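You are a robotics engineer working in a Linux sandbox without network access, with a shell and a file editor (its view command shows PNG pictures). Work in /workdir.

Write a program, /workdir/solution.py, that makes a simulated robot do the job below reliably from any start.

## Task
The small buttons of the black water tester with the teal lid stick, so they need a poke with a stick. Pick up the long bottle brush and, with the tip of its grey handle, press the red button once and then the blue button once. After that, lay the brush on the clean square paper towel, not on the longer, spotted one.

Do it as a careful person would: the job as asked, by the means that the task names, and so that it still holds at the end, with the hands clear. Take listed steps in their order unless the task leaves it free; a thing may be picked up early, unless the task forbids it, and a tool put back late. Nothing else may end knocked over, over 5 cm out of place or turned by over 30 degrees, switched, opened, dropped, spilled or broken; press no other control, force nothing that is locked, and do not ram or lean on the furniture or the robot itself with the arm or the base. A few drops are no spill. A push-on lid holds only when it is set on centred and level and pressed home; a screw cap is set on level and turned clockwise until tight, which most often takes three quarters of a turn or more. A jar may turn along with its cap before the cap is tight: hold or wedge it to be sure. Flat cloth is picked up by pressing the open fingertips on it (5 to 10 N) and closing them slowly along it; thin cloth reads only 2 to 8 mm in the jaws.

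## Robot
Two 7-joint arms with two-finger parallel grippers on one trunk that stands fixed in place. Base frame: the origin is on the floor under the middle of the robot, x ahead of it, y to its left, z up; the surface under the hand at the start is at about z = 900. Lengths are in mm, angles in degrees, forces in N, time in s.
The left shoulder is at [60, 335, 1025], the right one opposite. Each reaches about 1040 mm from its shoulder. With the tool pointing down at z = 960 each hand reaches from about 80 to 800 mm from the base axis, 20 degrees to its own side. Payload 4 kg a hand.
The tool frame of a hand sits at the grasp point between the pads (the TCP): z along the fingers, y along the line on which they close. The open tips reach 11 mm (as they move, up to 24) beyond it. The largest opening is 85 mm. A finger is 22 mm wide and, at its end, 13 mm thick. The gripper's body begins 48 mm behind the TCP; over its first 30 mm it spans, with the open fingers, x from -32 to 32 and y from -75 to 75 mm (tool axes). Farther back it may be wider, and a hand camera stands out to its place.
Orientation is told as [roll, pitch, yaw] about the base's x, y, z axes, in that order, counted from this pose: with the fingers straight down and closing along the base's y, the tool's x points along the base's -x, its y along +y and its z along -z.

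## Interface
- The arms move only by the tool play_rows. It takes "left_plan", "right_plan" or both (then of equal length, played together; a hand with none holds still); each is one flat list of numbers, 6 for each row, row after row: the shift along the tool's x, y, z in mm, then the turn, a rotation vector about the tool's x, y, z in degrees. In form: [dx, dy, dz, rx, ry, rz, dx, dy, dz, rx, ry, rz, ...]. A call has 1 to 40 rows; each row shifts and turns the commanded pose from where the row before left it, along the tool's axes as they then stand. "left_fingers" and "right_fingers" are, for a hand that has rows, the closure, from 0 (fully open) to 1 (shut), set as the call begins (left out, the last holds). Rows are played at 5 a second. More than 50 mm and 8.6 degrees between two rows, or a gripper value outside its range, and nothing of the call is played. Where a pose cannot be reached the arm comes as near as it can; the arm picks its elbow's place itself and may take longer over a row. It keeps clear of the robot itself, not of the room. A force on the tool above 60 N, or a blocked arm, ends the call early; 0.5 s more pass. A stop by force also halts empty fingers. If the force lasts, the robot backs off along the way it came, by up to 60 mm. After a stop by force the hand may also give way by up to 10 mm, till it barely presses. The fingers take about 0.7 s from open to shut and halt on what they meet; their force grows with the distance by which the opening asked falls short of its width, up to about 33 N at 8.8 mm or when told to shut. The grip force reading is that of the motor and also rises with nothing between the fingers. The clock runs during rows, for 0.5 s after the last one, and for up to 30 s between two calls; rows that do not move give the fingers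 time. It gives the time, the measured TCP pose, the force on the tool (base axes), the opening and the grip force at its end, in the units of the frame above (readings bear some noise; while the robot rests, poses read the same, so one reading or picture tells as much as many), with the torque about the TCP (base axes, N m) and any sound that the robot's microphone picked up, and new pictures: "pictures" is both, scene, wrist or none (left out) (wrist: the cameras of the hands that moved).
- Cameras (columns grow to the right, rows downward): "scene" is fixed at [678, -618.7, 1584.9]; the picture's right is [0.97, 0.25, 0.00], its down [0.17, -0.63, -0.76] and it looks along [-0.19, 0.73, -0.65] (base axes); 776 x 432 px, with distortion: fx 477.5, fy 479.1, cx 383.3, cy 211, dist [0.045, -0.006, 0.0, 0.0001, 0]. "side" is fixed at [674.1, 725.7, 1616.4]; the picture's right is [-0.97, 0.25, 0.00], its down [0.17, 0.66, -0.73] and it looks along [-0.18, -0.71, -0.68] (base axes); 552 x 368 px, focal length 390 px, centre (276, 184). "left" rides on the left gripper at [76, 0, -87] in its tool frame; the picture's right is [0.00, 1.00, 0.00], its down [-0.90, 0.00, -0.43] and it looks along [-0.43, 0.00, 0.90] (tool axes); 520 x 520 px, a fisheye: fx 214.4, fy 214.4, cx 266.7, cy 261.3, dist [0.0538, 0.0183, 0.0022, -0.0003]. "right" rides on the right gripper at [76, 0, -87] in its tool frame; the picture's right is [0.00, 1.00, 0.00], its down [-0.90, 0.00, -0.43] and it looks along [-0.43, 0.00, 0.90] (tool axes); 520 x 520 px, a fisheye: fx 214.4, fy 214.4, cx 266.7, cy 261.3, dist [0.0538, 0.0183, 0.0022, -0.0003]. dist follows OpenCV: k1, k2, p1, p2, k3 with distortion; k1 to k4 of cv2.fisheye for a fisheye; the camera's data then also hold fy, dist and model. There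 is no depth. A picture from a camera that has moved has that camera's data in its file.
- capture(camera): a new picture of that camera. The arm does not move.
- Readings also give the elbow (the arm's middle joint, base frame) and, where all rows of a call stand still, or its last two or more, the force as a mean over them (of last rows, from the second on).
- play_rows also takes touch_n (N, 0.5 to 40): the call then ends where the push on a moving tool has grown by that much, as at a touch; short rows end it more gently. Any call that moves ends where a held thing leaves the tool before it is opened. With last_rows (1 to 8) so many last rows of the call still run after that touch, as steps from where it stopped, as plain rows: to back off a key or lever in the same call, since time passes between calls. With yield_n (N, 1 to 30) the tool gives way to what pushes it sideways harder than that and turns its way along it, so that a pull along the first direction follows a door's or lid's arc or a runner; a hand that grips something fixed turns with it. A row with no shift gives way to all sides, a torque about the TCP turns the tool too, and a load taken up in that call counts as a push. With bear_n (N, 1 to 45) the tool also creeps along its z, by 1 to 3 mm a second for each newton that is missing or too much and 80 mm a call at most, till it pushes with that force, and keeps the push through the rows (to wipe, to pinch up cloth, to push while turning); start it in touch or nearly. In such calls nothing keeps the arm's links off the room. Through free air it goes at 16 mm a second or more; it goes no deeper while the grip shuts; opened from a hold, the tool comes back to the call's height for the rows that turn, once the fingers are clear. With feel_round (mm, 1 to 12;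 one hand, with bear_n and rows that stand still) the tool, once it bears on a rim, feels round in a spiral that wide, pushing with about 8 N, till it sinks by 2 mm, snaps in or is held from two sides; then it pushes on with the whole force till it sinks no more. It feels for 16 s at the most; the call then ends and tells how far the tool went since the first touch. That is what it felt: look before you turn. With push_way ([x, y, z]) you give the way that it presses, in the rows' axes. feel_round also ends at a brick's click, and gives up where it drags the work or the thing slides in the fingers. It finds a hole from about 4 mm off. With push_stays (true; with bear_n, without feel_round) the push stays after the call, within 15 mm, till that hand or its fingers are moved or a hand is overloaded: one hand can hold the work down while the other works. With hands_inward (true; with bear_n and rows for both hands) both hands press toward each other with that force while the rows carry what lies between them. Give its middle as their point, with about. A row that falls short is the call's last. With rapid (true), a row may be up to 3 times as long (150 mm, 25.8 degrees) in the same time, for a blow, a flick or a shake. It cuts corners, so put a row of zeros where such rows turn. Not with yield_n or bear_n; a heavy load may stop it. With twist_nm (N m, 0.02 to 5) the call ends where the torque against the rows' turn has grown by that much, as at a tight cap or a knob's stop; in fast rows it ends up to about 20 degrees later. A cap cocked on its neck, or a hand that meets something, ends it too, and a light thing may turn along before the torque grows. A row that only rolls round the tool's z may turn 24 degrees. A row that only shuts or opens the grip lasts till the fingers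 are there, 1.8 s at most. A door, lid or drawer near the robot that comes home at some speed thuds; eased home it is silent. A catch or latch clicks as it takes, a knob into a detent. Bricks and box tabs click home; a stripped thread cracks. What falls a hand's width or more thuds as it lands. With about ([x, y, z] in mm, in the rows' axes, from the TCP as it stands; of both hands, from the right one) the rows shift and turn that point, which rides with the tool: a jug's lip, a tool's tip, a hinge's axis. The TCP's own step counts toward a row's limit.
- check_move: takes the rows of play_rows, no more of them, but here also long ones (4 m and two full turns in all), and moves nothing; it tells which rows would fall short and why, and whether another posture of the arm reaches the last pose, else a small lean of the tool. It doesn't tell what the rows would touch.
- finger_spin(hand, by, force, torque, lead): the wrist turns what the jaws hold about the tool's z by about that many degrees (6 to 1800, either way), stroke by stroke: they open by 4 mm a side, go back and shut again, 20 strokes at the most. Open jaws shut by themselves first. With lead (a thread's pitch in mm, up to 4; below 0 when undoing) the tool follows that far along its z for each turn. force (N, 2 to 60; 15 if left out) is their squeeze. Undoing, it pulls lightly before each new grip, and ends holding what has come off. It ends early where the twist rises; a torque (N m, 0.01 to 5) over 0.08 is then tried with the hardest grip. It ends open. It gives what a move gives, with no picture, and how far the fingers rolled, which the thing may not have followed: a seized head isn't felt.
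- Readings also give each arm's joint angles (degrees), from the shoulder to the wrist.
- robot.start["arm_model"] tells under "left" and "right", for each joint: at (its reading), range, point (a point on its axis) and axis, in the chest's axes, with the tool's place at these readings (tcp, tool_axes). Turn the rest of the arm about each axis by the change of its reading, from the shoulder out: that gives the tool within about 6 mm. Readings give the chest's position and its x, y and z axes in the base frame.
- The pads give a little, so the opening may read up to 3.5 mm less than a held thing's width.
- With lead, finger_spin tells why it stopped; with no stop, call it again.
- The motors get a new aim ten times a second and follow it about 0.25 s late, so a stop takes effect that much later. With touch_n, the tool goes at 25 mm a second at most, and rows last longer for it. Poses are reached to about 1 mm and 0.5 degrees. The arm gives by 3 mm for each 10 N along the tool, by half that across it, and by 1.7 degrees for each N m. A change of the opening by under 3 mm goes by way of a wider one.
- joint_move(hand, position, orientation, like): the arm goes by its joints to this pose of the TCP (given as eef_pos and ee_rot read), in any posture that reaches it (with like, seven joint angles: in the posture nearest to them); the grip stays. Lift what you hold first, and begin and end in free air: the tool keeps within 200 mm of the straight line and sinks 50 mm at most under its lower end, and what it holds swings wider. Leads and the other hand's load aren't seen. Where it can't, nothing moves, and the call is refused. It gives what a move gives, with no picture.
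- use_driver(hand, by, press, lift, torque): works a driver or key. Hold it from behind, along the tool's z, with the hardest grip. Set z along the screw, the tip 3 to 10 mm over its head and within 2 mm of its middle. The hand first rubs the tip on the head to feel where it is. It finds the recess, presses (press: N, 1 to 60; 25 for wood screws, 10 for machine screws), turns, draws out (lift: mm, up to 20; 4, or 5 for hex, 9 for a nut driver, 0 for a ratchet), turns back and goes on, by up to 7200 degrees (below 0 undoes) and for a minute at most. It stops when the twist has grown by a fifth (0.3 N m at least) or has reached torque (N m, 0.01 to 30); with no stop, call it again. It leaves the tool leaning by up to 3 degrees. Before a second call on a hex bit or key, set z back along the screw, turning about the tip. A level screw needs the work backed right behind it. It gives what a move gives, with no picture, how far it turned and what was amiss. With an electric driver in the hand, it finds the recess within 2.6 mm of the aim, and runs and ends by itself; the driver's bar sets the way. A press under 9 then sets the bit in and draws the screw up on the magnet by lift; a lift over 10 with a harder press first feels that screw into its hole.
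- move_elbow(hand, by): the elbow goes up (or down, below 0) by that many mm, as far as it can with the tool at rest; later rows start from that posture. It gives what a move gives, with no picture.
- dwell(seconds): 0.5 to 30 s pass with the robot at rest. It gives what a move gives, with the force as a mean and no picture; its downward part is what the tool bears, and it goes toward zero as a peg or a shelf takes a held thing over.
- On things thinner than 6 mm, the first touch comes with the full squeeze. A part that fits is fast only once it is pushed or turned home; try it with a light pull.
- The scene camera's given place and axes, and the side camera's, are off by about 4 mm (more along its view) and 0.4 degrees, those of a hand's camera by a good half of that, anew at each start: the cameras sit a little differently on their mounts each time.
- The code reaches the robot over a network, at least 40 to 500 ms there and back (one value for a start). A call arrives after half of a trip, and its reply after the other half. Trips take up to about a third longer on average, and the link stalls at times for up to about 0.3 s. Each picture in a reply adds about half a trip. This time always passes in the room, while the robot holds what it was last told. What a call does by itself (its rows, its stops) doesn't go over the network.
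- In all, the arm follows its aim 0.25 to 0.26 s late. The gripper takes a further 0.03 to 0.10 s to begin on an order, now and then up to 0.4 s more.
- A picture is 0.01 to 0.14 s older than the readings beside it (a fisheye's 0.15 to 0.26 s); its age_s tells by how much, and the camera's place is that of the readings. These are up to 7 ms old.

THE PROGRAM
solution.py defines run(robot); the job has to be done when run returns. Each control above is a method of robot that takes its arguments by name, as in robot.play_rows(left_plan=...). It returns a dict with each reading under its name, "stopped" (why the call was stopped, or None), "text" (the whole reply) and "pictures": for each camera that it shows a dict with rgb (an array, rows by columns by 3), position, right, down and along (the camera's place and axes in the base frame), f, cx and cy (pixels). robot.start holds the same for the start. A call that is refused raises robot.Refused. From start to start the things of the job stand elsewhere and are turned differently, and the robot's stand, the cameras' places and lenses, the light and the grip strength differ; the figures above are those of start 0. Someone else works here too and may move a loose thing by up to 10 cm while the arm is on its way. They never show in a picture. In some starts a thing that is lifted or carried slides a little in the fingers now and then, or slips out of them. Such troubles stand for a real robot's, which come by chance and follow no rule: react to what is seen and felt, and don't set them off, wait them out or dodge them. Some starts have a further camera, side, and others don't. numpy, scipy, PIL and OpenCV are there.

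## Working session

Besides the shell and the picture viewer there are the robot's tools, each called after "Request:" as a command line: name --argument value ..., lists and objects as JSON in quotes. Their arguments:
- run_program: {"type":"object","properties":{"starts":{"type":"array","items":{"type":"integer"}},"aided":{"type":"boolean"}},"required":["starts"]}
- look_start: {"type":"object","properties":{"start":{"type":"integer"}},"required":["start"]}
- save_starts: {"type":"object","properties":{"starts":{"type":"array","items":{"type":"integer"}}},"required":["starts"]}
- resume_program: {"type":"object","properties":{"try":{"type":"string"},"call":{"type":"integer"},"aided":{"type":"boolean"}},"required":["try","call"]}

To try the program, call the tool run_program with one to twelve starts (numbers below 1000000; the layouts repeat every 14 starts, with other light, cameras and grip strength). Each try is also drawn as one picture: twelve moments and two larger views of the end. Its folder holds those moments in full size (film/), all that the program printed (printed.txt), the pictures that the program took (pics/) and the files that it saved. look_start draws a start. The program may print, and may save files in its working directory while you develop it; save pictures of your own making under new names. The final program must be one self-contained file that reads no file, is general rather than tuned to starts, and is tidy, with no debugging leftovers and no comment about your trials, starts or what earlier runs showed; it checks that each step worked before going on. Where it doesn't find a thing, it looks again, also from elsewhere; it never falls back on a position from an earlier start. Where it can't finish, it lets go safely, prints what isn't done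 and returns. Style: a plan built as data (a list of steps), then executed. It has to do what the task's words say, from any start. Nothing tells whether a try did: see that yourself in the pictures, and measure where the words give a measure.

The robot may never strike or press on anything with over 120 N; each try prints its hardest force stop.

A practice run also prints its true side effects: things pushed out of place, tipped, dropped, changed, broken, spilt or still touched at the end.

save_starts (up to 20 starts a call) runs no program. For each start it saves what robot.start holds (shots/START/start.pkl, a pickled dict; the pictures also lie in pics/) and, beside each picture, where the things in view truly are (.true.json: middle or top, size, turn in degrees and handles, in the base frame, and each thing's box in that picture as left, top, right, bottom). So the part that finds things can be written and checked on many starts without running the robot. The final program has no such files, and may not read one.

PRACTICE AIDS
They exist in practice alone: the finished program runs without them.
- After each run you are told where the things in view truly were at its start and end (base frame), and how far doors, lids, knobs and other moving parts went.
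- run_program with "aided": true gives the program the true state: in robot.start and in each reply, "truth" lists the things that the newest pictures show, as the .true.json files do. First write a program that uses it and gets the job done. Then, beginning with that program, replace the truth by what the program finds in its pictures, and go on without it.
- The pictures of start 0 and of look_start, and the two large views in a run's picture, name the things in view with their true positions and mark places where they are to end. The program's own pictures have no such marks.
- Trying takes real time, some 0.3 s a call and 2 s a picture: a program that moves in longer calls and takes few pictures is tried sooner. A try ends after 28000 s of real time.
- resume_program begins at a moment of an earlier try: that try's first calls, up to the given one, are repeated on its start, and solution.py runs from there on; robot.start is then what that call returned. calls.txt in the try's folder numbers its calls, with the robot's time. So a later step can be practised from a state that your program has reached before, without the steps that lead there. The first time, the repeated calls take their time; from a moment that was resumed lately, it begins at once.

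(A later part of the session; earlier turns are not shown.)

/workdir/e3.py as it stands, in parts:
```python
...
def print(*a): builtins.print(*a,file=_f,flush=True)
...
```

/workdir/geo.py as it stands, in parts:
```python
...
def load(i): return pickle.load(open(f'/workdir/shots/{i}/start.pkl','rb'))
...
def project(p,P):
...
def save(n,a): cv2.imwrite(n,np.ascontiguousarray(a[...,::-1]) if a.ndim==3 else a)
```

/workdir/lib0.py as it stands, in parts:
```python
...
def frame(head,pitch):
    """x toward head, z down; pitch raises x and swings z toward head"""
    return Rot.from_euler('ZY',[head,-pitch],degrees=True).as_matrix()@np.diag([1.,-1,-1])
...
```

```bash
cd /workdir; for s in 3 4 5 7 8 9 10 11 12 13; do echo "== $s: $(grep -E 'MOVED|LOST|short' runs/004_start$s/dev.txt | cut -c1-150| tr '\n' ';')"; grep -E "^     (closed|lift|mid|turn|stage|over|off|towel|set) " runs/004_start$s/dev.txt | sed -E 's/handle.*in tool//; s/towel \[.*//; s/ +/ /g' | tr '\n' '|' | cut -c1-420; echo; grep -E "(down|turn|elbow|touch|set) left" runs/004_start$s/dev.txt | sed -E 's/.*\] ([a-z]+) left err=([0-9.]+).*q=(\[.*\]).*/\1 \3/; s/ +/ /g' | tr '\n' '|'; echo; done
```

```text
== 3: 
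 closed [-13.9 0.2 18.4] ang -25.5 | lift [-13.5 0.2 19.5] ang -26.1 | mid [-13.5 0.2 18.5] ang -25.6 | turn [-13.7 -0.5 18. ] ang -20.9 | stage [-14.3 -0.3 17.3] ang -18.8 | over [-14.4 0.1 17.5] ang -18.4 | off [-13.9 -0.1 18.1] ang -19.0 | over [-14.5 -0.3 17.2] ang -18.1 | off [-13.9 0.6 17.1] ang -18.3 | towel [-13.5 -0.3 17.6] ang -17.9 | set [-13.6 -0.4 17.6] ang -25.8 |

down [ 11 43 -16 70 25 59 126]|turn [27 27 2 68 -1 84 15]|elbow [27 27 2 68 -1 84 15]|touch [-21 60 -63 81 -58 -7 110]|touch [-26 59 -61 82 -59 -1 111]|set [-10 25 -8 100 18 66 41]|
== 4: 
 closed [-14.3 0.3 19.9] ang -25.7 | lift [-14.4 -0.4 20.4] ang -26.1 | mid [-14.1 -0.9 20.8] ang -26.2 | turn [-14.4 -0.2 20.6] ang -25.9 | stage [-14.2 0.3 20. ] ang -25.4 | over [-14.9 0.1 20.1] ang -25.5 | off [-14.7 -0.6 19.9] ang -25.3 | over [-14.7 -0.4 20.4] ang -25.3 | off [-13.9 -1.1 19.9] ang -25.7 | towel [-14.1 -0.6 19.8] ang -24.9 | set [-14.8 0. 20. ] ang -25.7 |

down [ 40 43 -5 67 -3 55 -157]|turn [-11 20 -41 85 14 80 10]|elbow [ -2 18 -26 85 8 79 14]|touch [-38 58 -69 93 -47 -4 103]|touch [-42 57 -66 92 -45 4 102]|set [-46 27 -38 105 32 67 41]|
== 5: 
 closed [-14.1 0. 18.4] ang -25.8 | lift [-13.8 -0.2 18.9] ang -26.1 | mid [-14.4 -0.1 19.3] ang -26.1 | turn [-14.2 -0.6 19.2] ang -26.0 | stage [-14. 0.2 19.3] ang -25.5 | over [-15. -0.1 18.7] ang -25.1 | off [-14.4 -0.3 19.1] ang -24.8 | over [-14.1 0.1 19.3] ang -25.2 | off [-14.3 0.2 18.5] ang -24.8 | towel [-14.2 -0.3 19.2] ang -25.1 | set [-14.3 0.2 18.9] ang -25.7 |

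down [ 15 24 -10 103 -10 64 -48]|turn [ 3 17 -19 85 6 79 17]|elbow [ 3 17 -19 85 6 79 17]|touch [ -25 43 -36 94 -103 22 142]|touch [-29 44 -36 93 -94 25 135]|set [-21 22 -4 106 18 60 56]|
== 7: MOVED low;
 closed [-15.5 -0. 18.6] ang -26.0 | lift [-15.5 -0.1 18.6] ang -26.0 | mid [-15.5 0. 18.9] ang -26.5 | turn [-15.4 -0. 19.6] ang -26.2 | stage [-15.9 -0.5 19.5] ang -25.4 | over [-16. 0.1 19.5] ang -25.3 | off [-16.4 -1. 18.4] ang -24.8 | over [-15.6 -0. 19.3] ang -25.4 | off [-15.7 -0. 18.9] ang -24.9 | towel [-15.7 -0.1 19.7] ang -25.1 | set [-15.6 -0.6 19.4] ang -25.8 |

down [ 18 42 -22 72 26 55 141]|turn [29 28 4 67 -2 86 16]|elbow [29 28 4 67 -2 86 16]|touch [-22 61 -65 81 -65 -8 118]|touch [-25 58 -61 82 -79 -2 131]|set [ -6 25 -3 100 15 66 44]|
== 8: LOST lift2 [512.5, 95.5, 1039.3];
 closed [-13.7 -0.3 18.8] ang -26.1 | lift [-14. -0.2 18.4] ang -26.0 | closed [-14.4 -0.8 19.2] ang -24.8 | lift [-14. 0.1 19.8] ang -25.4 | mid [-14.3 -0.3 19.9] ang -25.4 | turn [-15. -0.8 18.8] ang -23.9 | stage [-14.1 0. 18.8] ang -23.8 | over [-14.8 -0.4 18.8] ang -23.7 | off [-14.6 -0.1 17.8] ang -23.1 | over [-14.7 0.3 18.5] ang -23.6 | off [-15.6 -0.4 18.2] ang -23.3 | towel [-15.1 0.4 18.4] ang -23.2 | set 

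down [ 12 36 -7 82 -4 76 -27]|down [ 14 38 -8 78 -7 76 -44]|turn [ 10 33 -18 61 10 88 14]|elbow [ 10 33 -18 61 10 88 14]|touch [-20 60 -53 69 -22 8 71]|touch [-25 60 -55 70 -20 11 73]|set [-24 33 -24 89 26 72 40]|
== 9: MOVED low;
 closed [-15.1 -0.3 18.6] ang -25.2 | lift [-15.6 -0.1 19.3] ang -25.3 | mid [-15.6 0.5 18.4] ang -23.9 | turn [-16.3 -0.1 17. ] ang -20.4 | stage [-16.3 -0.4 17.4] ang -20.0 | over [-16.1 -0. 16.2] ang -19.3 | off [-15.8 -0. 16.1] ang -19.1 | over [-16.4 -0.2 16.1] ang -19.0 | off [-16. -0.1 16.4] ang -19.0 | towel [-16.1 -0.3 16.1] ang -18.2 | set [-16.2 -0.4 16.1] ang -24.1 |

down [ 42 34 -10 84 -2 48 -151]|turn [ -3 23 -40 81 15 81 3]|elbow [ 3 21 -30 81 11 81 6]|touch [-31 56 -66 93 -28 -7 81]|touch [-36 57 -66 93 -26 -3 80]|set [-44 27 -45 107 33 68 32]|
== 10: MOVED low;
 closed [-13.3 -0.2 18.9] ang -25.8 | lift [-12.7 -0.5 18.7] ang -25.8 | mid [-13. -0.3 19.1] ang -25.8 | turn [-13.3 0.1 18.9] ang -25.8 | stage [-12.9 -0.3 18.7] ang -25.4 | over [-12.9 -0. 18.6] ang -25.5 | off [-12.1 -0.2 19.1] ang -25.9 | over [-13.2 -0.2 19.4] ang -25.7 | off [-13.4 -0.4 19.5] ang -25.7 | towel [-13.1 -0.3 19.2] ang -25.3 | set [-12.9 -0.6 19. ] ang -25.3 |

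down [ 38 36 -17 83 19 77 24]|turn [ 23 22 -10 78 4 81 8]|elbow [ 23 22 -10 77 4 81 8]|touch [-26 61 -72 92 -46 -16 100]|touch [-31 60 -70 93 -47 -11 102]|set [-26 22 -29 109 24 65 33]|
== 11: 
 closed [-13.8 -0.4 18.9] ang -25.7 | lift [-14.5 -0.6 18.3] ang -23.9 | mid [-14.6 -0.4 18.5] ang -24.2 | turn [-14.1 -0.2 18.6] ang -24.1 | stage [-14.1 -0.5 18.7] ang -23.6 | over [-13.6 -0.3 18.7] ang -23.6 | off [-14.2 -1.5 18.3] ang -23.6 | over [-14.1 -0.1 17.9] ang -23.1 | off [-14.1 -1.1 17.7] ang -23.4 | towel [-13.9 -0.3 18.9] ang -24.0 | set [-13.6 0.1 18.9] ang -25.7 |

down [ 36 52 -18 51 30 73 109]|turn [26 27 -1 68 0 85 13]|elbow [26 28 -1 68 0 85 14]|touch [-20 58 -58 81 -35 -4 83]|touch [-25 57 -58 82 -32 0 83]|set [-22 27 -25 100 24 69 34]|
== 12: left hand would fall short: row 3 (row 3: joint 6 at its end (1 is at the shoulder); short by 20.0 mm and 3.0 degrees; no clear posture reaches the la;MOVED low;
 closed [-14.2 0.3 20.6] ang -25.7 | lift [-13.7 0.4 21.1] ang -26.2 | mid [-14.3 -0.1 20.9] ang -25.5 | turn [-14.2 -0.5 20.8] ang -25.6 | stage [-14. -0.7 21.2] ang -24.9 | over [-13.7 0.8 20.4] ang -24.6 | off [-14.3 -0.4 20. ] ang -24.1 | over [-14.4 -0.1 21.2] ang -24.4 | off [-13.9 -0.7 20. ] ang -24.3 | towel [-14.6 -0.3 20.7] ang -24.0 | set [-14.3 -0.4 20.5] ang -26.0 |

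down [ 14 47 -6 58 1 90 -14]|turn [ 18 36 -13 56 8 90 11]|elbow [ 18 36 -13 56 8 90 11]|touch [-14 59 -51 68 -21 5 67]|touch [-19 60 -54 70 -19 7 68]|set [-17 33 -22 89 24 73 36]|
== 13: MOVED low;
 closed [-13.6 -0.2 18.6] ang -25.5 | lift [-14.2 -0.2 18.6] ang -25.5 | mid [-13.8 0.3 19. ] ang -25.5 | turn [-13.4 -0.1 19.1] ang -25.5 | stage [-13.6 0. 18.7] ang -24.9 | over [-13.1 -0.4 19.1] ang -24.9 | off [-13.2 0.5 18.7] ang -25.2 | over [-13.5 0.4 18.9] ang -24.9 | off [-13.2 0.7 18.6] ang -25.0 | towel [-13.6 0.3 18.6] ang -24.5 | set [-14.3 -0. 18.8] ang -25.6 |

down [ 30 54 -20 48 30 72 121]|turn [22 24 2 73 0 83 19]|elbow [22 24 1 73 0 83 19]|touch [ -13 47 -29 84 -102 20 135]|touch [-18 47 -30 84 -93 24 129]|set [ -4 25 9 100 11 64 55]|
```

```bash
cd /workdir; cat > data.py <<'E'
from geo import *
def things(tr):
    tr=tr['things'] if isinstance(tr,dict) else tr
    return {t['name']:t for t in tr}
def U(h): a=np.radians(h); return np.array([np.cos(a),np.sin(a),0])
def groups(pattern,tag):
    """lists of log entries taken at one moment"""
    for f in sorted(glob.glob(f'/workdir/runs/{pattern}/log.pkl')):
        L=pickle.load(open(f,'rb')); g=[]
        for e in L+[dict(tag=None)]:
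            if e['tag']==tag and e['cam'] not in [x['cam'] for x in g]: g.append(e)
            elif g:
                T={}
                for x in g: T.update(things(x['truth']) if x['truth'] else {})
                yield f.split('/')[-2],g,T
                g=[e] if e['tag']==tag else []
def brush(T):
    t=T['bottle brush']; h=np.array(t['handles'][0]); d=np.array(t['centre'])-h
    yaw=t['yaw'] if t['tilt']<8 else np.degrees(np.arctan2(d[1],d[0]))
    return h,yaw
E
cat > t1.py <<'E'
from data import *
def maps(p):
    f=np.log(p['rgb'].astype(np.float32)+8); g=f.mean(2)
    gx=cv2.Sobel(g,cv2.CV_32F,1,0)/8; gy=cv2.Sobel(g,cv2.CV_32F,0,1)/8
    B=lambda a:cv2.GaussianBlur(a,(0,0),1.3)
    a,b,c=B(gx*gx),B(gx*gy),B(gy*gy)
    l2=np.sqrt(np.maximum((a+c)/2-np.sqrt(((a-c)/2)**2+b*b),1e-8))
    return np.log(l2+.001),B(f[...,2]-f[...,0]),g
rows=[]
for n,g,T in list(groups('004_*','survey'))[:8]:
    h,yaw=brush(T); r=[]
    for e in g:
        p=e['pic']; t,c,l=maps(p)
        S,W=np.meshgrid(np.arange(-80,110,1.),np.arange(-35,35,1.)); uv=project(p,h+S[...,None]*(U(yaw)+[0,0,.085])+W[...,None]*U(yaw+90)).astype(np.float32)
        R=lambda a:cv2.remap(a,uv[...,0],uv[...,1],cv2.INTER_LINEAR)
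        t,c=R(t),R(c); G=lambda a:np.dstack([np.clip(a,0,255).astype(np.uint8)]*3)
        r.append(cv2.resize(np.vstack([R(p['rgb']),G(170+(t-np.median(t))*90),G(100+(c-np.median(c))*900)]),None,fx=1,fy=1))
    rows.append(np.hstack(r))
save('z.png',np.vstack([np.hstack(rows[j:j+2]) for j in range(0,8,2)]))
E
python t1.py
```

```text
(no output)
```

View /workdir/z.png

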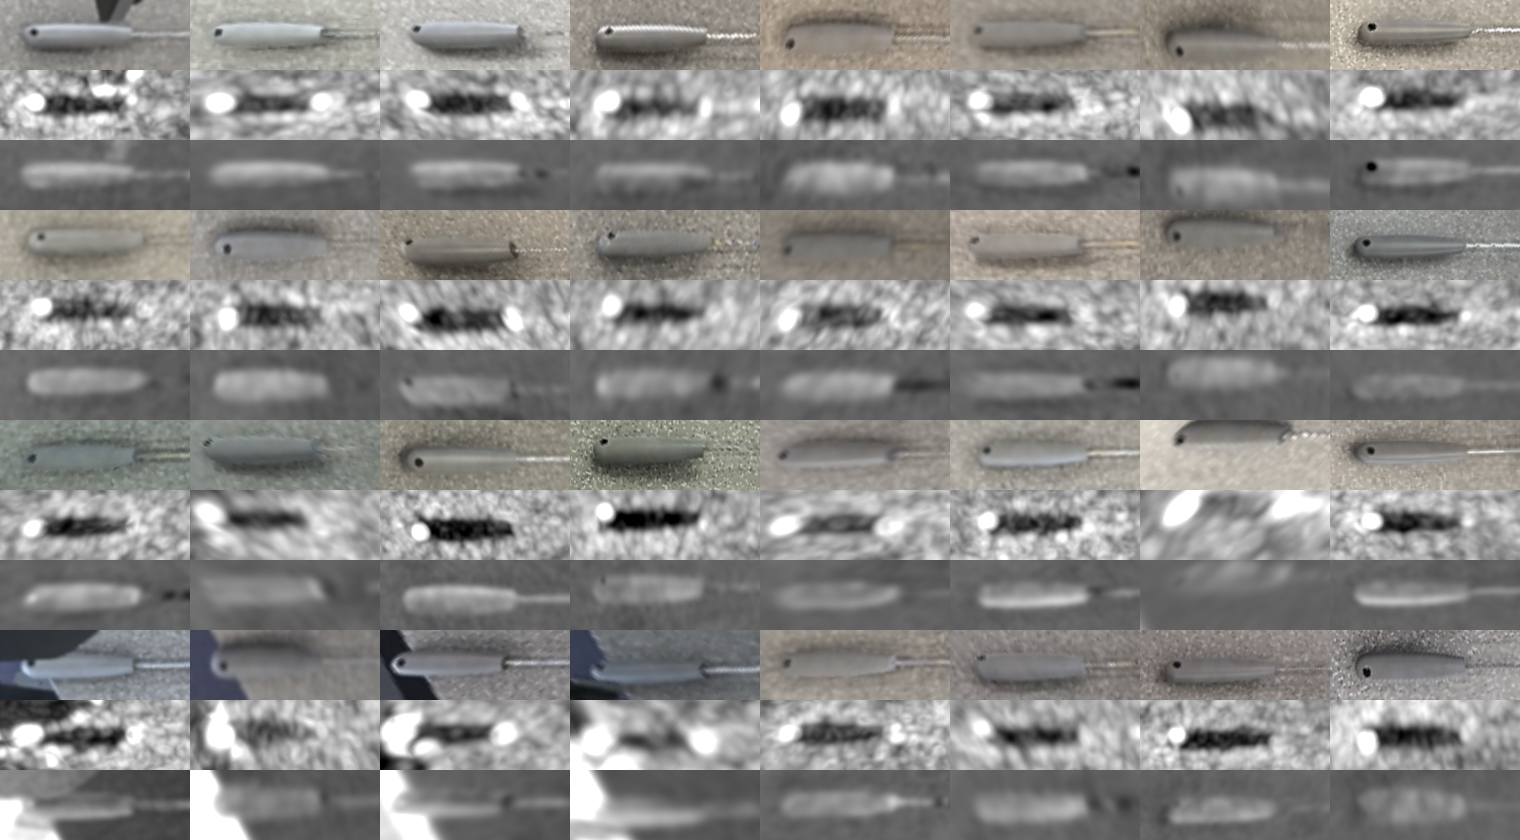

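```bash
mkdir -p /workdir/src; cd /workdir; cat > src/a_head.py <<'E'
"""Press the water tester's red and blue buttons with the bottle brush, then lay it on the clean towel.

The left hand holds the brush by its handle, with the hand camera on the bristles' side. The
right hand serves as a movable camera, and fetches the brush where the left cannot reach it.
Lengths are in mm, angles in degrees, forces in N; places are in the base frame.
"""
from dataclasses import dataclass, replace
from functools import cached_property
from itertools import combinations, product

import cv2
import numpy as np
from scipy import ndimage
from scipy.spatial.transform import Rotation

UP = np.array([0.0, 0.0, 1.0])
COUNTER_Z = 900.0
WORK_AREA = ((240.0, 1000.0), (-480.0, 720.0))

# The brush, measured along its axis from the tip of the handle.
HANDLE_PROFILE = ((0, 3, 8, 15, 35, 55, 80, 107), (0, 6.5, 9.5, 10.8, 12, 12, 10.6, 7.5))
HANDLE_LENGTH = 107.0
WIRE_END = 200.0
BRUSH_LENGTH = 330.0
BRISTLE_RADIUS = 30.0
GRIP_AT = 67.0
REST_TIP_HEIGHT = 8.7
REST_SLOPE = 4.8

# The tester and the towel.
BUTTON_HEIGHT = 69.0
RED_TO_BLUE = 43.0
RED_TO_GREEN = 50.0
RED_TO_LID = (76.0, 83.0, 42.0)
TOWEL_SIDE = 220.0


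class Failed(Exception):
    """A step cannot be finished."""


class BrushLost(Exception):
    """The brush is no longer properly in the hand."""


def unit(vector):
    return vector / np.linalg.norm(vector, axis=-1, keepdims=True)


def wrap(angle):
    return (angle + 180.0) % 360.0 - 180.0


def direction(heading, slope=0.0):
    """Unit vector(s) with this compass heading that rise by slope."""
    heading, slope = np.broadcast_arrays(np.radians(heading), np.radians(slope))
    return np.stack([np.cos(heading) * np.cos(slope), np.sin(heading) * np.cos(slope), np.sin(slope)], -1)


def heading_of(vector):
    return float(np.degrees(np.arctan2(vector[1], vector[0])))


def ramp(value, zero, one):
    return np.clip((value - zero) / (one - zero), 0.0, 1.0)


def steps(reach, step):
    return np.arange(-reach, reach + step / 2, step)


def plane(area, z, step):
    """Grid of points at height z; rows run along x, columns along y."""
    x, y = np.meshgrid(np.arange(*area[0], step), np.arange(*area[1], step), indexing="ij")
    return np.stack([x, y, np.full_like(x, z)], -1)


def around(point, reach):
    return (point[0] - reach, point[0] + reach), (point[1] - reach, point[1] + reach)


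E
cat > src/b_view.py <<'E'
# ---------------------------------------------------------------- pictures

class View:
    """One picture with its camera. For a hand camera, opening tells where the fingers hide it."""

    CAMERA_IN_TOOL = np.array([76.0, 0.0, -87.0])
    CAMERA_AXES_IN_TOOL = np.array([[0.0, 1.0, 0.0], [-0.903, 0.0, -0.429], [-0.429, 0.0, 0.903]])

    def __init__(self, picture, opening=None):
        self.rgb = np.ascontiguousarray(picture["rgb"], np.uint8)
        self.position = np.array(picture["position"], float)
        self.axes = np.array([picture[name] for name in ("right", "down", "along")], float)
        self.focal = np.array([picture["f"], picture.get("fy", picture["f"])], float)
        self.centre = np.array([picture["cx"], picture["cy"]], float)
        self.fisheye = picture.get("model") == "fisheye"
        self.dist = np.array(picture.get("dist", np.zeros(5)), float)
        self.opening = opening

    def _bend(self, radius):
        """Lens model: distance from the picture's centre for an angle (fisheye) or its tangent."""
        k, square = self.dist, radius * radius
        terms = k[:4] if self.fisheye else (k[0], k[1], k[4])
        return radius * np.polyval([*terms[::-1], 1.0], square)

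    def project(self, points):
        local = (np.asarray(points) - self.position) @ self.axes.T
        off_axis = np.hypot(local[..., 0], local[..., 1]) + 1e-9
        angle = np.arctan2(off_axis, local[..., 2])
        radius = self._bend(np.minimum(angle, 1.6) if self.fisheye else np.tan(np.minimum(angle, 1.1)))
        return self.centre + self.focal * local[..., :2] * (radius / off_axis)[..., None]

    def _local_rays(self, pixels):
        offset = (np.asarray(pixels, float) - self.centre) / self.focal
        radius = np.linalg.norm(offset, axis=-1, keepdims=True) + 1e-9
        table = np.linspace(0.0, 1.7, 400)
        angle = np.interp(radius, self._bend(table), table if self.fisheye else np.arctan(table))
        return np.concatenate([offset / radius * np.sin(angle), np.cos(angle)], -1)

    def rays(self, pixels):
        return self._local_rays(pixels) @ self.axes

    def on_level(self, pixels, z):
        rays = self.rays(pixels)
        return self.position + rays * (z - self.position[2]) / np.minimum(rays[..., 2:], -1e-3)

    def pixel_size(self, point):
        return float(np.linalg.norm(point - self.position) / self.focal[0])

    def sample(self, image, points):
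        """Values of an image of this view at a two-dimensional array of points; 0 outside it."""
        pixels = self.project(points).astype(np.float32)
        return cv2.remap(image, pixels[..., 0], pixels[..., 1], cv2.INTER_LINEAR)

    @cached_property
    def clear(self):
        """1 where the picture shows the room rather than the lens rim or the camera's own hand."""
        clear = np.ones(self.rgb.shape[:2], bool)
        if self.opening is not None:
            rows, columns = np.indices(clear.shape)
            rays = self._local_rays(np.stack([columns, rows], -1)) @ self.CAMERA_AXES_IN_TOOL
            reach = rays / np.maximum(-rays[..., :1], 1e-3)
            near, far = (self.CAMERA_IN_TOOL + reach * (self.CAMERA_IN_TOOL[0] - x) for x in (12.0, -12.0))
            fingers = (near[..., 2] < 24.0) & (np.abs(far[..., 1]) > self.opening / 2 - 2.0)
            lens = np.hypot(columns - self.centre[0], rows - self.centre[1]) < 0.49 * len(clear)
            clear = lens & ~fingers & (near[..., 2] > -46.0)
        return clear.astype(np.float32)

    @cached_property
    def tones(self):
        """Log brightness, blueness and greenness; their differences do not depend on the light."""
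        red, green, blue = cv2.split(np.log(self.rgb.astype(np.float32) + 8.0))
        return cv2.merge([(red + green + blue) / 3, blue - red, green - (red + blue) / 2])

    @cached_property
    def speckle(self):
        """Log strength of the texture that runs all ways; straight edges and shading have none."""
        dx, dy = (cv2.Sobel(self.tones[..., 0], cv2.CV_32F, *order) / 8 for order in ((1, 0), (0, 1)))
        xx, xy, yy = (cv2.GaussianBlur(part, (0, 0), 1.3) for part in (dx * dx, dx * dy, dy * dy))
        weakest = (xx + yy) / 2 - np.hypot((xx - yy) / 2, xy)
        return np.log(np.sqrt(np.maximum(weakest, 0.0)) + 0.001)

    @cached_property
    def contrast(self):
        """Brightness, blueness, greenness and speckle of each pixel against the counter near it."""
        cues = np.dstack([cv2.GaussianBlur(self.tones, (0, 0), 1.0), self.speckle])
        points = plane(((380.0, 850.0), (-250.0, 500.0)), COUNTER_Z, 10.0)
        seen = self.sample(cues, points)[self.sample(self.clear, points) > 0.99]
        usual = np.median(seen if len(seen) else cues.reshape(-1, 4), axis=0)
        weight = (np.abs(cues - usual) < (0.55, 0.13, 0.06, 1.5)).all(-1) * self.clear
        total, share = (cv2.blur(cv2.blur(part, (45, 45)), (45, 45))
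                        for part in ((cues - usual) * weight[..., None], weight))
        return cues - usual - total / (share[..., None] + 0.01)

    @cached_property
    def handle_like(self):
        """0 to 1: smooth, about as bright as the counter and a little bluer."""
        bright, blue, green, speckle = cv2.split(self.contrast)
        grey = (ramp(bright, -1.1, -0.8) * ramp(bright, 0.65, 0.45)
                * ramp(blue, 0.3, 0.22) * ramp(np.abs(green), 0.09, 0.06))
        bluer, smoother = ramp(blue, 0.005, 0.04), ramp(speckle, -0.1, -0.6)
        return (self.clear * grey * (bluer + smoother + 2 * bluer * smoother) / 4).astype(np.float32)


E
cat > src/c_brush.py <<'E'
# ---------------------------------------------------------------- finding the brush

@dataclass
class Brush:
    """The handle's tip, the unit axis from there to the bristles, and how well a picture fitted."""
    tip: np.ndarray
    axis: np.ndarray
    score: float = 0.0

    def at(self, length):
        return self.tip + length * self.axis

    @property
    def heading(self):
        return heading_of(self.axis)


def lying(point, length, heading):
    """A brush at rest on the counter with the part at this length over the point."""
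    axis = direction(heading, REST_SLOPE)
    tip = point - length * axis
    return Brush(np.array([tip[0], tip[1], COUNTER_Z + REST_TIP_HEIGHT]), axis)


def outline_pieces():
    """Short pieces of the handle's outline as (length, offset) points, just inside and outside."""
    inner, outer = [], []
    for side in (-1, 1):
        for start in np.arange(10.0, 100.0, 16.0):
            length = np.linspace(start + 1, start + 15, 6)
            radius = np.interp(length, *HANDLE_PROFILE)
            inner.append(np.c_[length, side * (radius - 1.8)])
            outer.append(np.c_[length, side * (radius + 1.8)])
        angle = np.radians(np.linspace(8, 65, 6))
        rim = np.c_[-np.cos(angle), side * np.sin(angle)]
        inner.append((10.0, 0.0) + 8.0 * rim)
        outer.append((10.0, 0.0) + 12.0 * rim)
        offset = side * np.linspace(3.5, 6.5, 6)
        inner.append(np.c_[np.full(6, HANDLE_LENGTH - 3), offset])
        outer.append(np.c_[np.full(6, HANDLE_LENGTH + 3), offset])
    return np.array([inner, outer])


def lattice(lengths, offsets):
    return np.stack(np.meshgrid(lengths, offsets, indexing="ij"), -1)


OUTLINE = outline_pieces()
WIRE = lattice(np.linspace(HANDLE_LENGTH + 6, WIRE_END - 4, 32), (-6.0, -1.3, 0.0, 1.3, 6.0))
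CORE = lattice(np.linspace(18, 100, 12), (-5.0, 0.0, 5.0))
FLANKS = lattice(np.linspace(18, 100, 12), (-21.0, -16.0, 16.0, 21.0))
TONE_WEIGHTS = np.array([1.0, 2.0, 2.0], np.float32)


class Guesses:
    """Many guesses at the brush's pose, rated together against one view."""

    def __init__(self, view, tips, axes):
        self.view, self.tips, self.axes = view, tips, axes
        self.across = unit(np.cross(axes, tips - view.position))

    def read(self, image, marks):
        """Image values at (length, offset) marks, offsets being taken across the line of sight."""
        flat = marks.reshape(-1, 2)
        points = self.tips[:, None] + flat[:, :1] * self.axes[:, None] + flat[:, 1:] * self.across[:, None]
        return self.view.sample(image, points).reshape(len(points), *marks.shape[:-1], -1)

    def edges(self):
        """0 to 1 for each piece of the outline."""
        inner, outer = np.moveaxis(self.read(self.view.tones, OUTLINE).mean(3), 1, 0)
        seen = self.read(self.view.clear, OUTLINE[1, :, 3])[..., 0]
        return seen * np.tanh(np.linalg.norm((inner - outer) * TONE_WEIGHTS, axis=-1) / 0.2)

    def wire(self):
        """0 to 1: a thin line that differs from both its sides."""
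        profile = self.read(self.view.tones, WIRE).reshape(len(self.tips), 4, -1, 5, 3).mean(2) * TONE_WEIGHTS
        left, right = (np.linalg.norm(profile[:, :, 1:4] - profile[:, :, [side]], axis=-1) for side in (0, 4))
        seen = self.read(self.view.clear, WIRE[4::8, 2])[..., 0]
        return (seen * np.tanh(np.minimum(left, right).mean(-1) / 0.15)).mean(1)

    def body(self):
        """Up to 1: handle-like inside the outline and not beside it."""
        core, flanks = (self.read(self.view.handle_like, marks).mean((1, 2, 3)) for marks in (CORE, FLANKS))
        return core - flanks

    def best(self, scores):
        index = int(np.argmax(scores))
        return Brush(self.tips[index], self.axes[index], float(scores[index]))


def fit_lying(view, brush, reach=9.0):
    """The best fitting pose on the counter within reach of a guess."""
    for shift, turn in ((steps(reach, 3.0), steps(6.0, 1.5)), (steps(2.0, 1.0), steps(1.0, 0.5))):
        along, aside, turned = (part.ravel() for part in np.meshgrid(shift, shift, turn))
        axes = direction(brush.heading + turned, REST_SLOPE)
        grips = (brush.at(GRIP_AT) + along[:, None] * direction(brush.heading)
                 + aside[:, None] * direction(brush.heading + 90))
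        guesses = Guesses(view, grips - GRIP_AT * axes, axes)
        brush = guesses.best(0.45 * guesses.body() + 0.35 * guesses.edges().mean(1) + 0.2 * guesses.wire())
    return brush


def handle_candidates(views, area, count):
    """Places and headings, either way round, of the most handle-like bars in the area."""
    step = 3.0
    points = plane(area, COUNTER_Z + 13.0, step)
    maps = [view.sample(view.handle_like, points) for view in views]
    offsets = plane(around((0, 0), 63.0), 0.0, step)
    headings = np.arange(0.0, 180.0, 6.0)
    scores = []
    for heading in headings:
        along, aside = np.abs(offsets @ direction(heading)), np.abs(offsets @ direction(heading + 90))
        core = (along < 44) & (aside < 8)
        flanks = (along < 44) & (aside > 16) & (aside < 28)
        kernel = (core / core.sum() - 1.5 * flanks / flanks.sum()).astype(np.float32)
        scores.append(sum(ndimage.maximum_filter(cv2.filter2D(one, -1, kernel), 3).clip(0) ** 2 for one in maps))
    best, which = np.max(scores, 0), np.argmax(scores, 0)
    for _ in range(count):
        cell = np.unravel_index(np.argmax(best), best.shape)
        best[np.linalg.norm(points - points[cell], axis=-1) < 45] = 0
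        for flip in (0, 180):
            yield lying(points[cell], 58.0, headings[which[cell]] + flip)


def find_brush(views, area=WORK_AREA, count=4):
    """The likeliest brush on the counter; its score is that of the two views that show it best."""
    found = []
    for guess in handle_candidates(views, area, count):
        fits = [(fit_lying(view, guess), view) for view in views]
        fits = sorted(fits, key=lambda pair: -pair[0].score)[:2]
        sharpest = max(fits, key=lambda pair: pair[0].score ** 2 / pair[1].pixel_size(guess.tip))[0]
        found.append(replace(sharpest, score=float(np.mean([fit.score for fit, _ in fits]))))
    return sorted(found, key=lambda brush: -brush.score)


E
cat > vis.py <<'E'
import glob
exec(''.join(open(f).read() for f in sorted(glob.glob('/workdir/src/[a-e]_*.py'))))
def mkview(e):
    c=e['cam']; return View(e['pic'], e['read'][c+'_gripper_width'] if c in('left','right') else None)
E
cat > t2.py <<'E'
import sys,time
from data import *
from vis import *
pat,tag=sys.argv[1:3]; cams=sys.argv[3].split(',') if len(sys.argv)>3 else None
for n,g,T in groups(pat,tag):
    if 'bottle brush' not in T: continue
    h,yaw=brush(T); t0=time.time()
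    vs=[mkview(e) for e in g if not cams or e['cam'] in cams]
    F=find_brush(vs) if len(vs)>1 else find_brush(vs,around(vs[0].position,300),3)
    d=F[0].at(52)-h
    others=[f.score for f in F if np.linalg.norm(f.at(52)-h)>40]; flip=[f.score for f in F if np.linalg.norm(f.at(52)-h)<=40 and abs(wrap(f.heading-yaw))>90]
    print(n,tag,f'score {F[0].score:.2f} along {d@U(yaw):5.1f} aside {d@U(yaw+90):5.1f} yaw {wrap(F[0].heading-yaw):5.1f} | other {max(others+[0]):.2f} flip {max(flip+[0]):.2f} t {time.time()-t0:.1f}')
E
python t2.py '004_*' survey; python t2.py '004_*' hover
```

```text
Traceback (most recent call last):
  File "/workdir/t2.py", line 8, in <module>
    vs=[mkview(e) for e in g if not cams or e['cam'] in cams]
        ~~~~~~^^^
  File "/workdir/vis.py", line 4, in mkview
    c=e['cam']; return View(e['pic'], e['read'][c+'_gripper_width'] if c in('left','right') else None)
                                      ~~~~~~~~~^^^^^^^^^^^^^^^^^^^^
KeyError: 'left_gripper_width'
Traceback (most recent call last):
  File "/workdir/t2.py", line 8, in <module>
    vs=[mkview(e) for e in g if not cams or e['cam'] in cams]
        ~~~~~~^^^
  File "/workdir/vis.py", line 4, in mkview
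    c=e['cam']; return View(e['pic'], e['read'][c+'_gripper_width'] if c in('left','right') else None)
                                      ~~~~~~~~~^^^^^^^^^^^^^^^^^^^^
KeyError: 'left_gripper_width'
```

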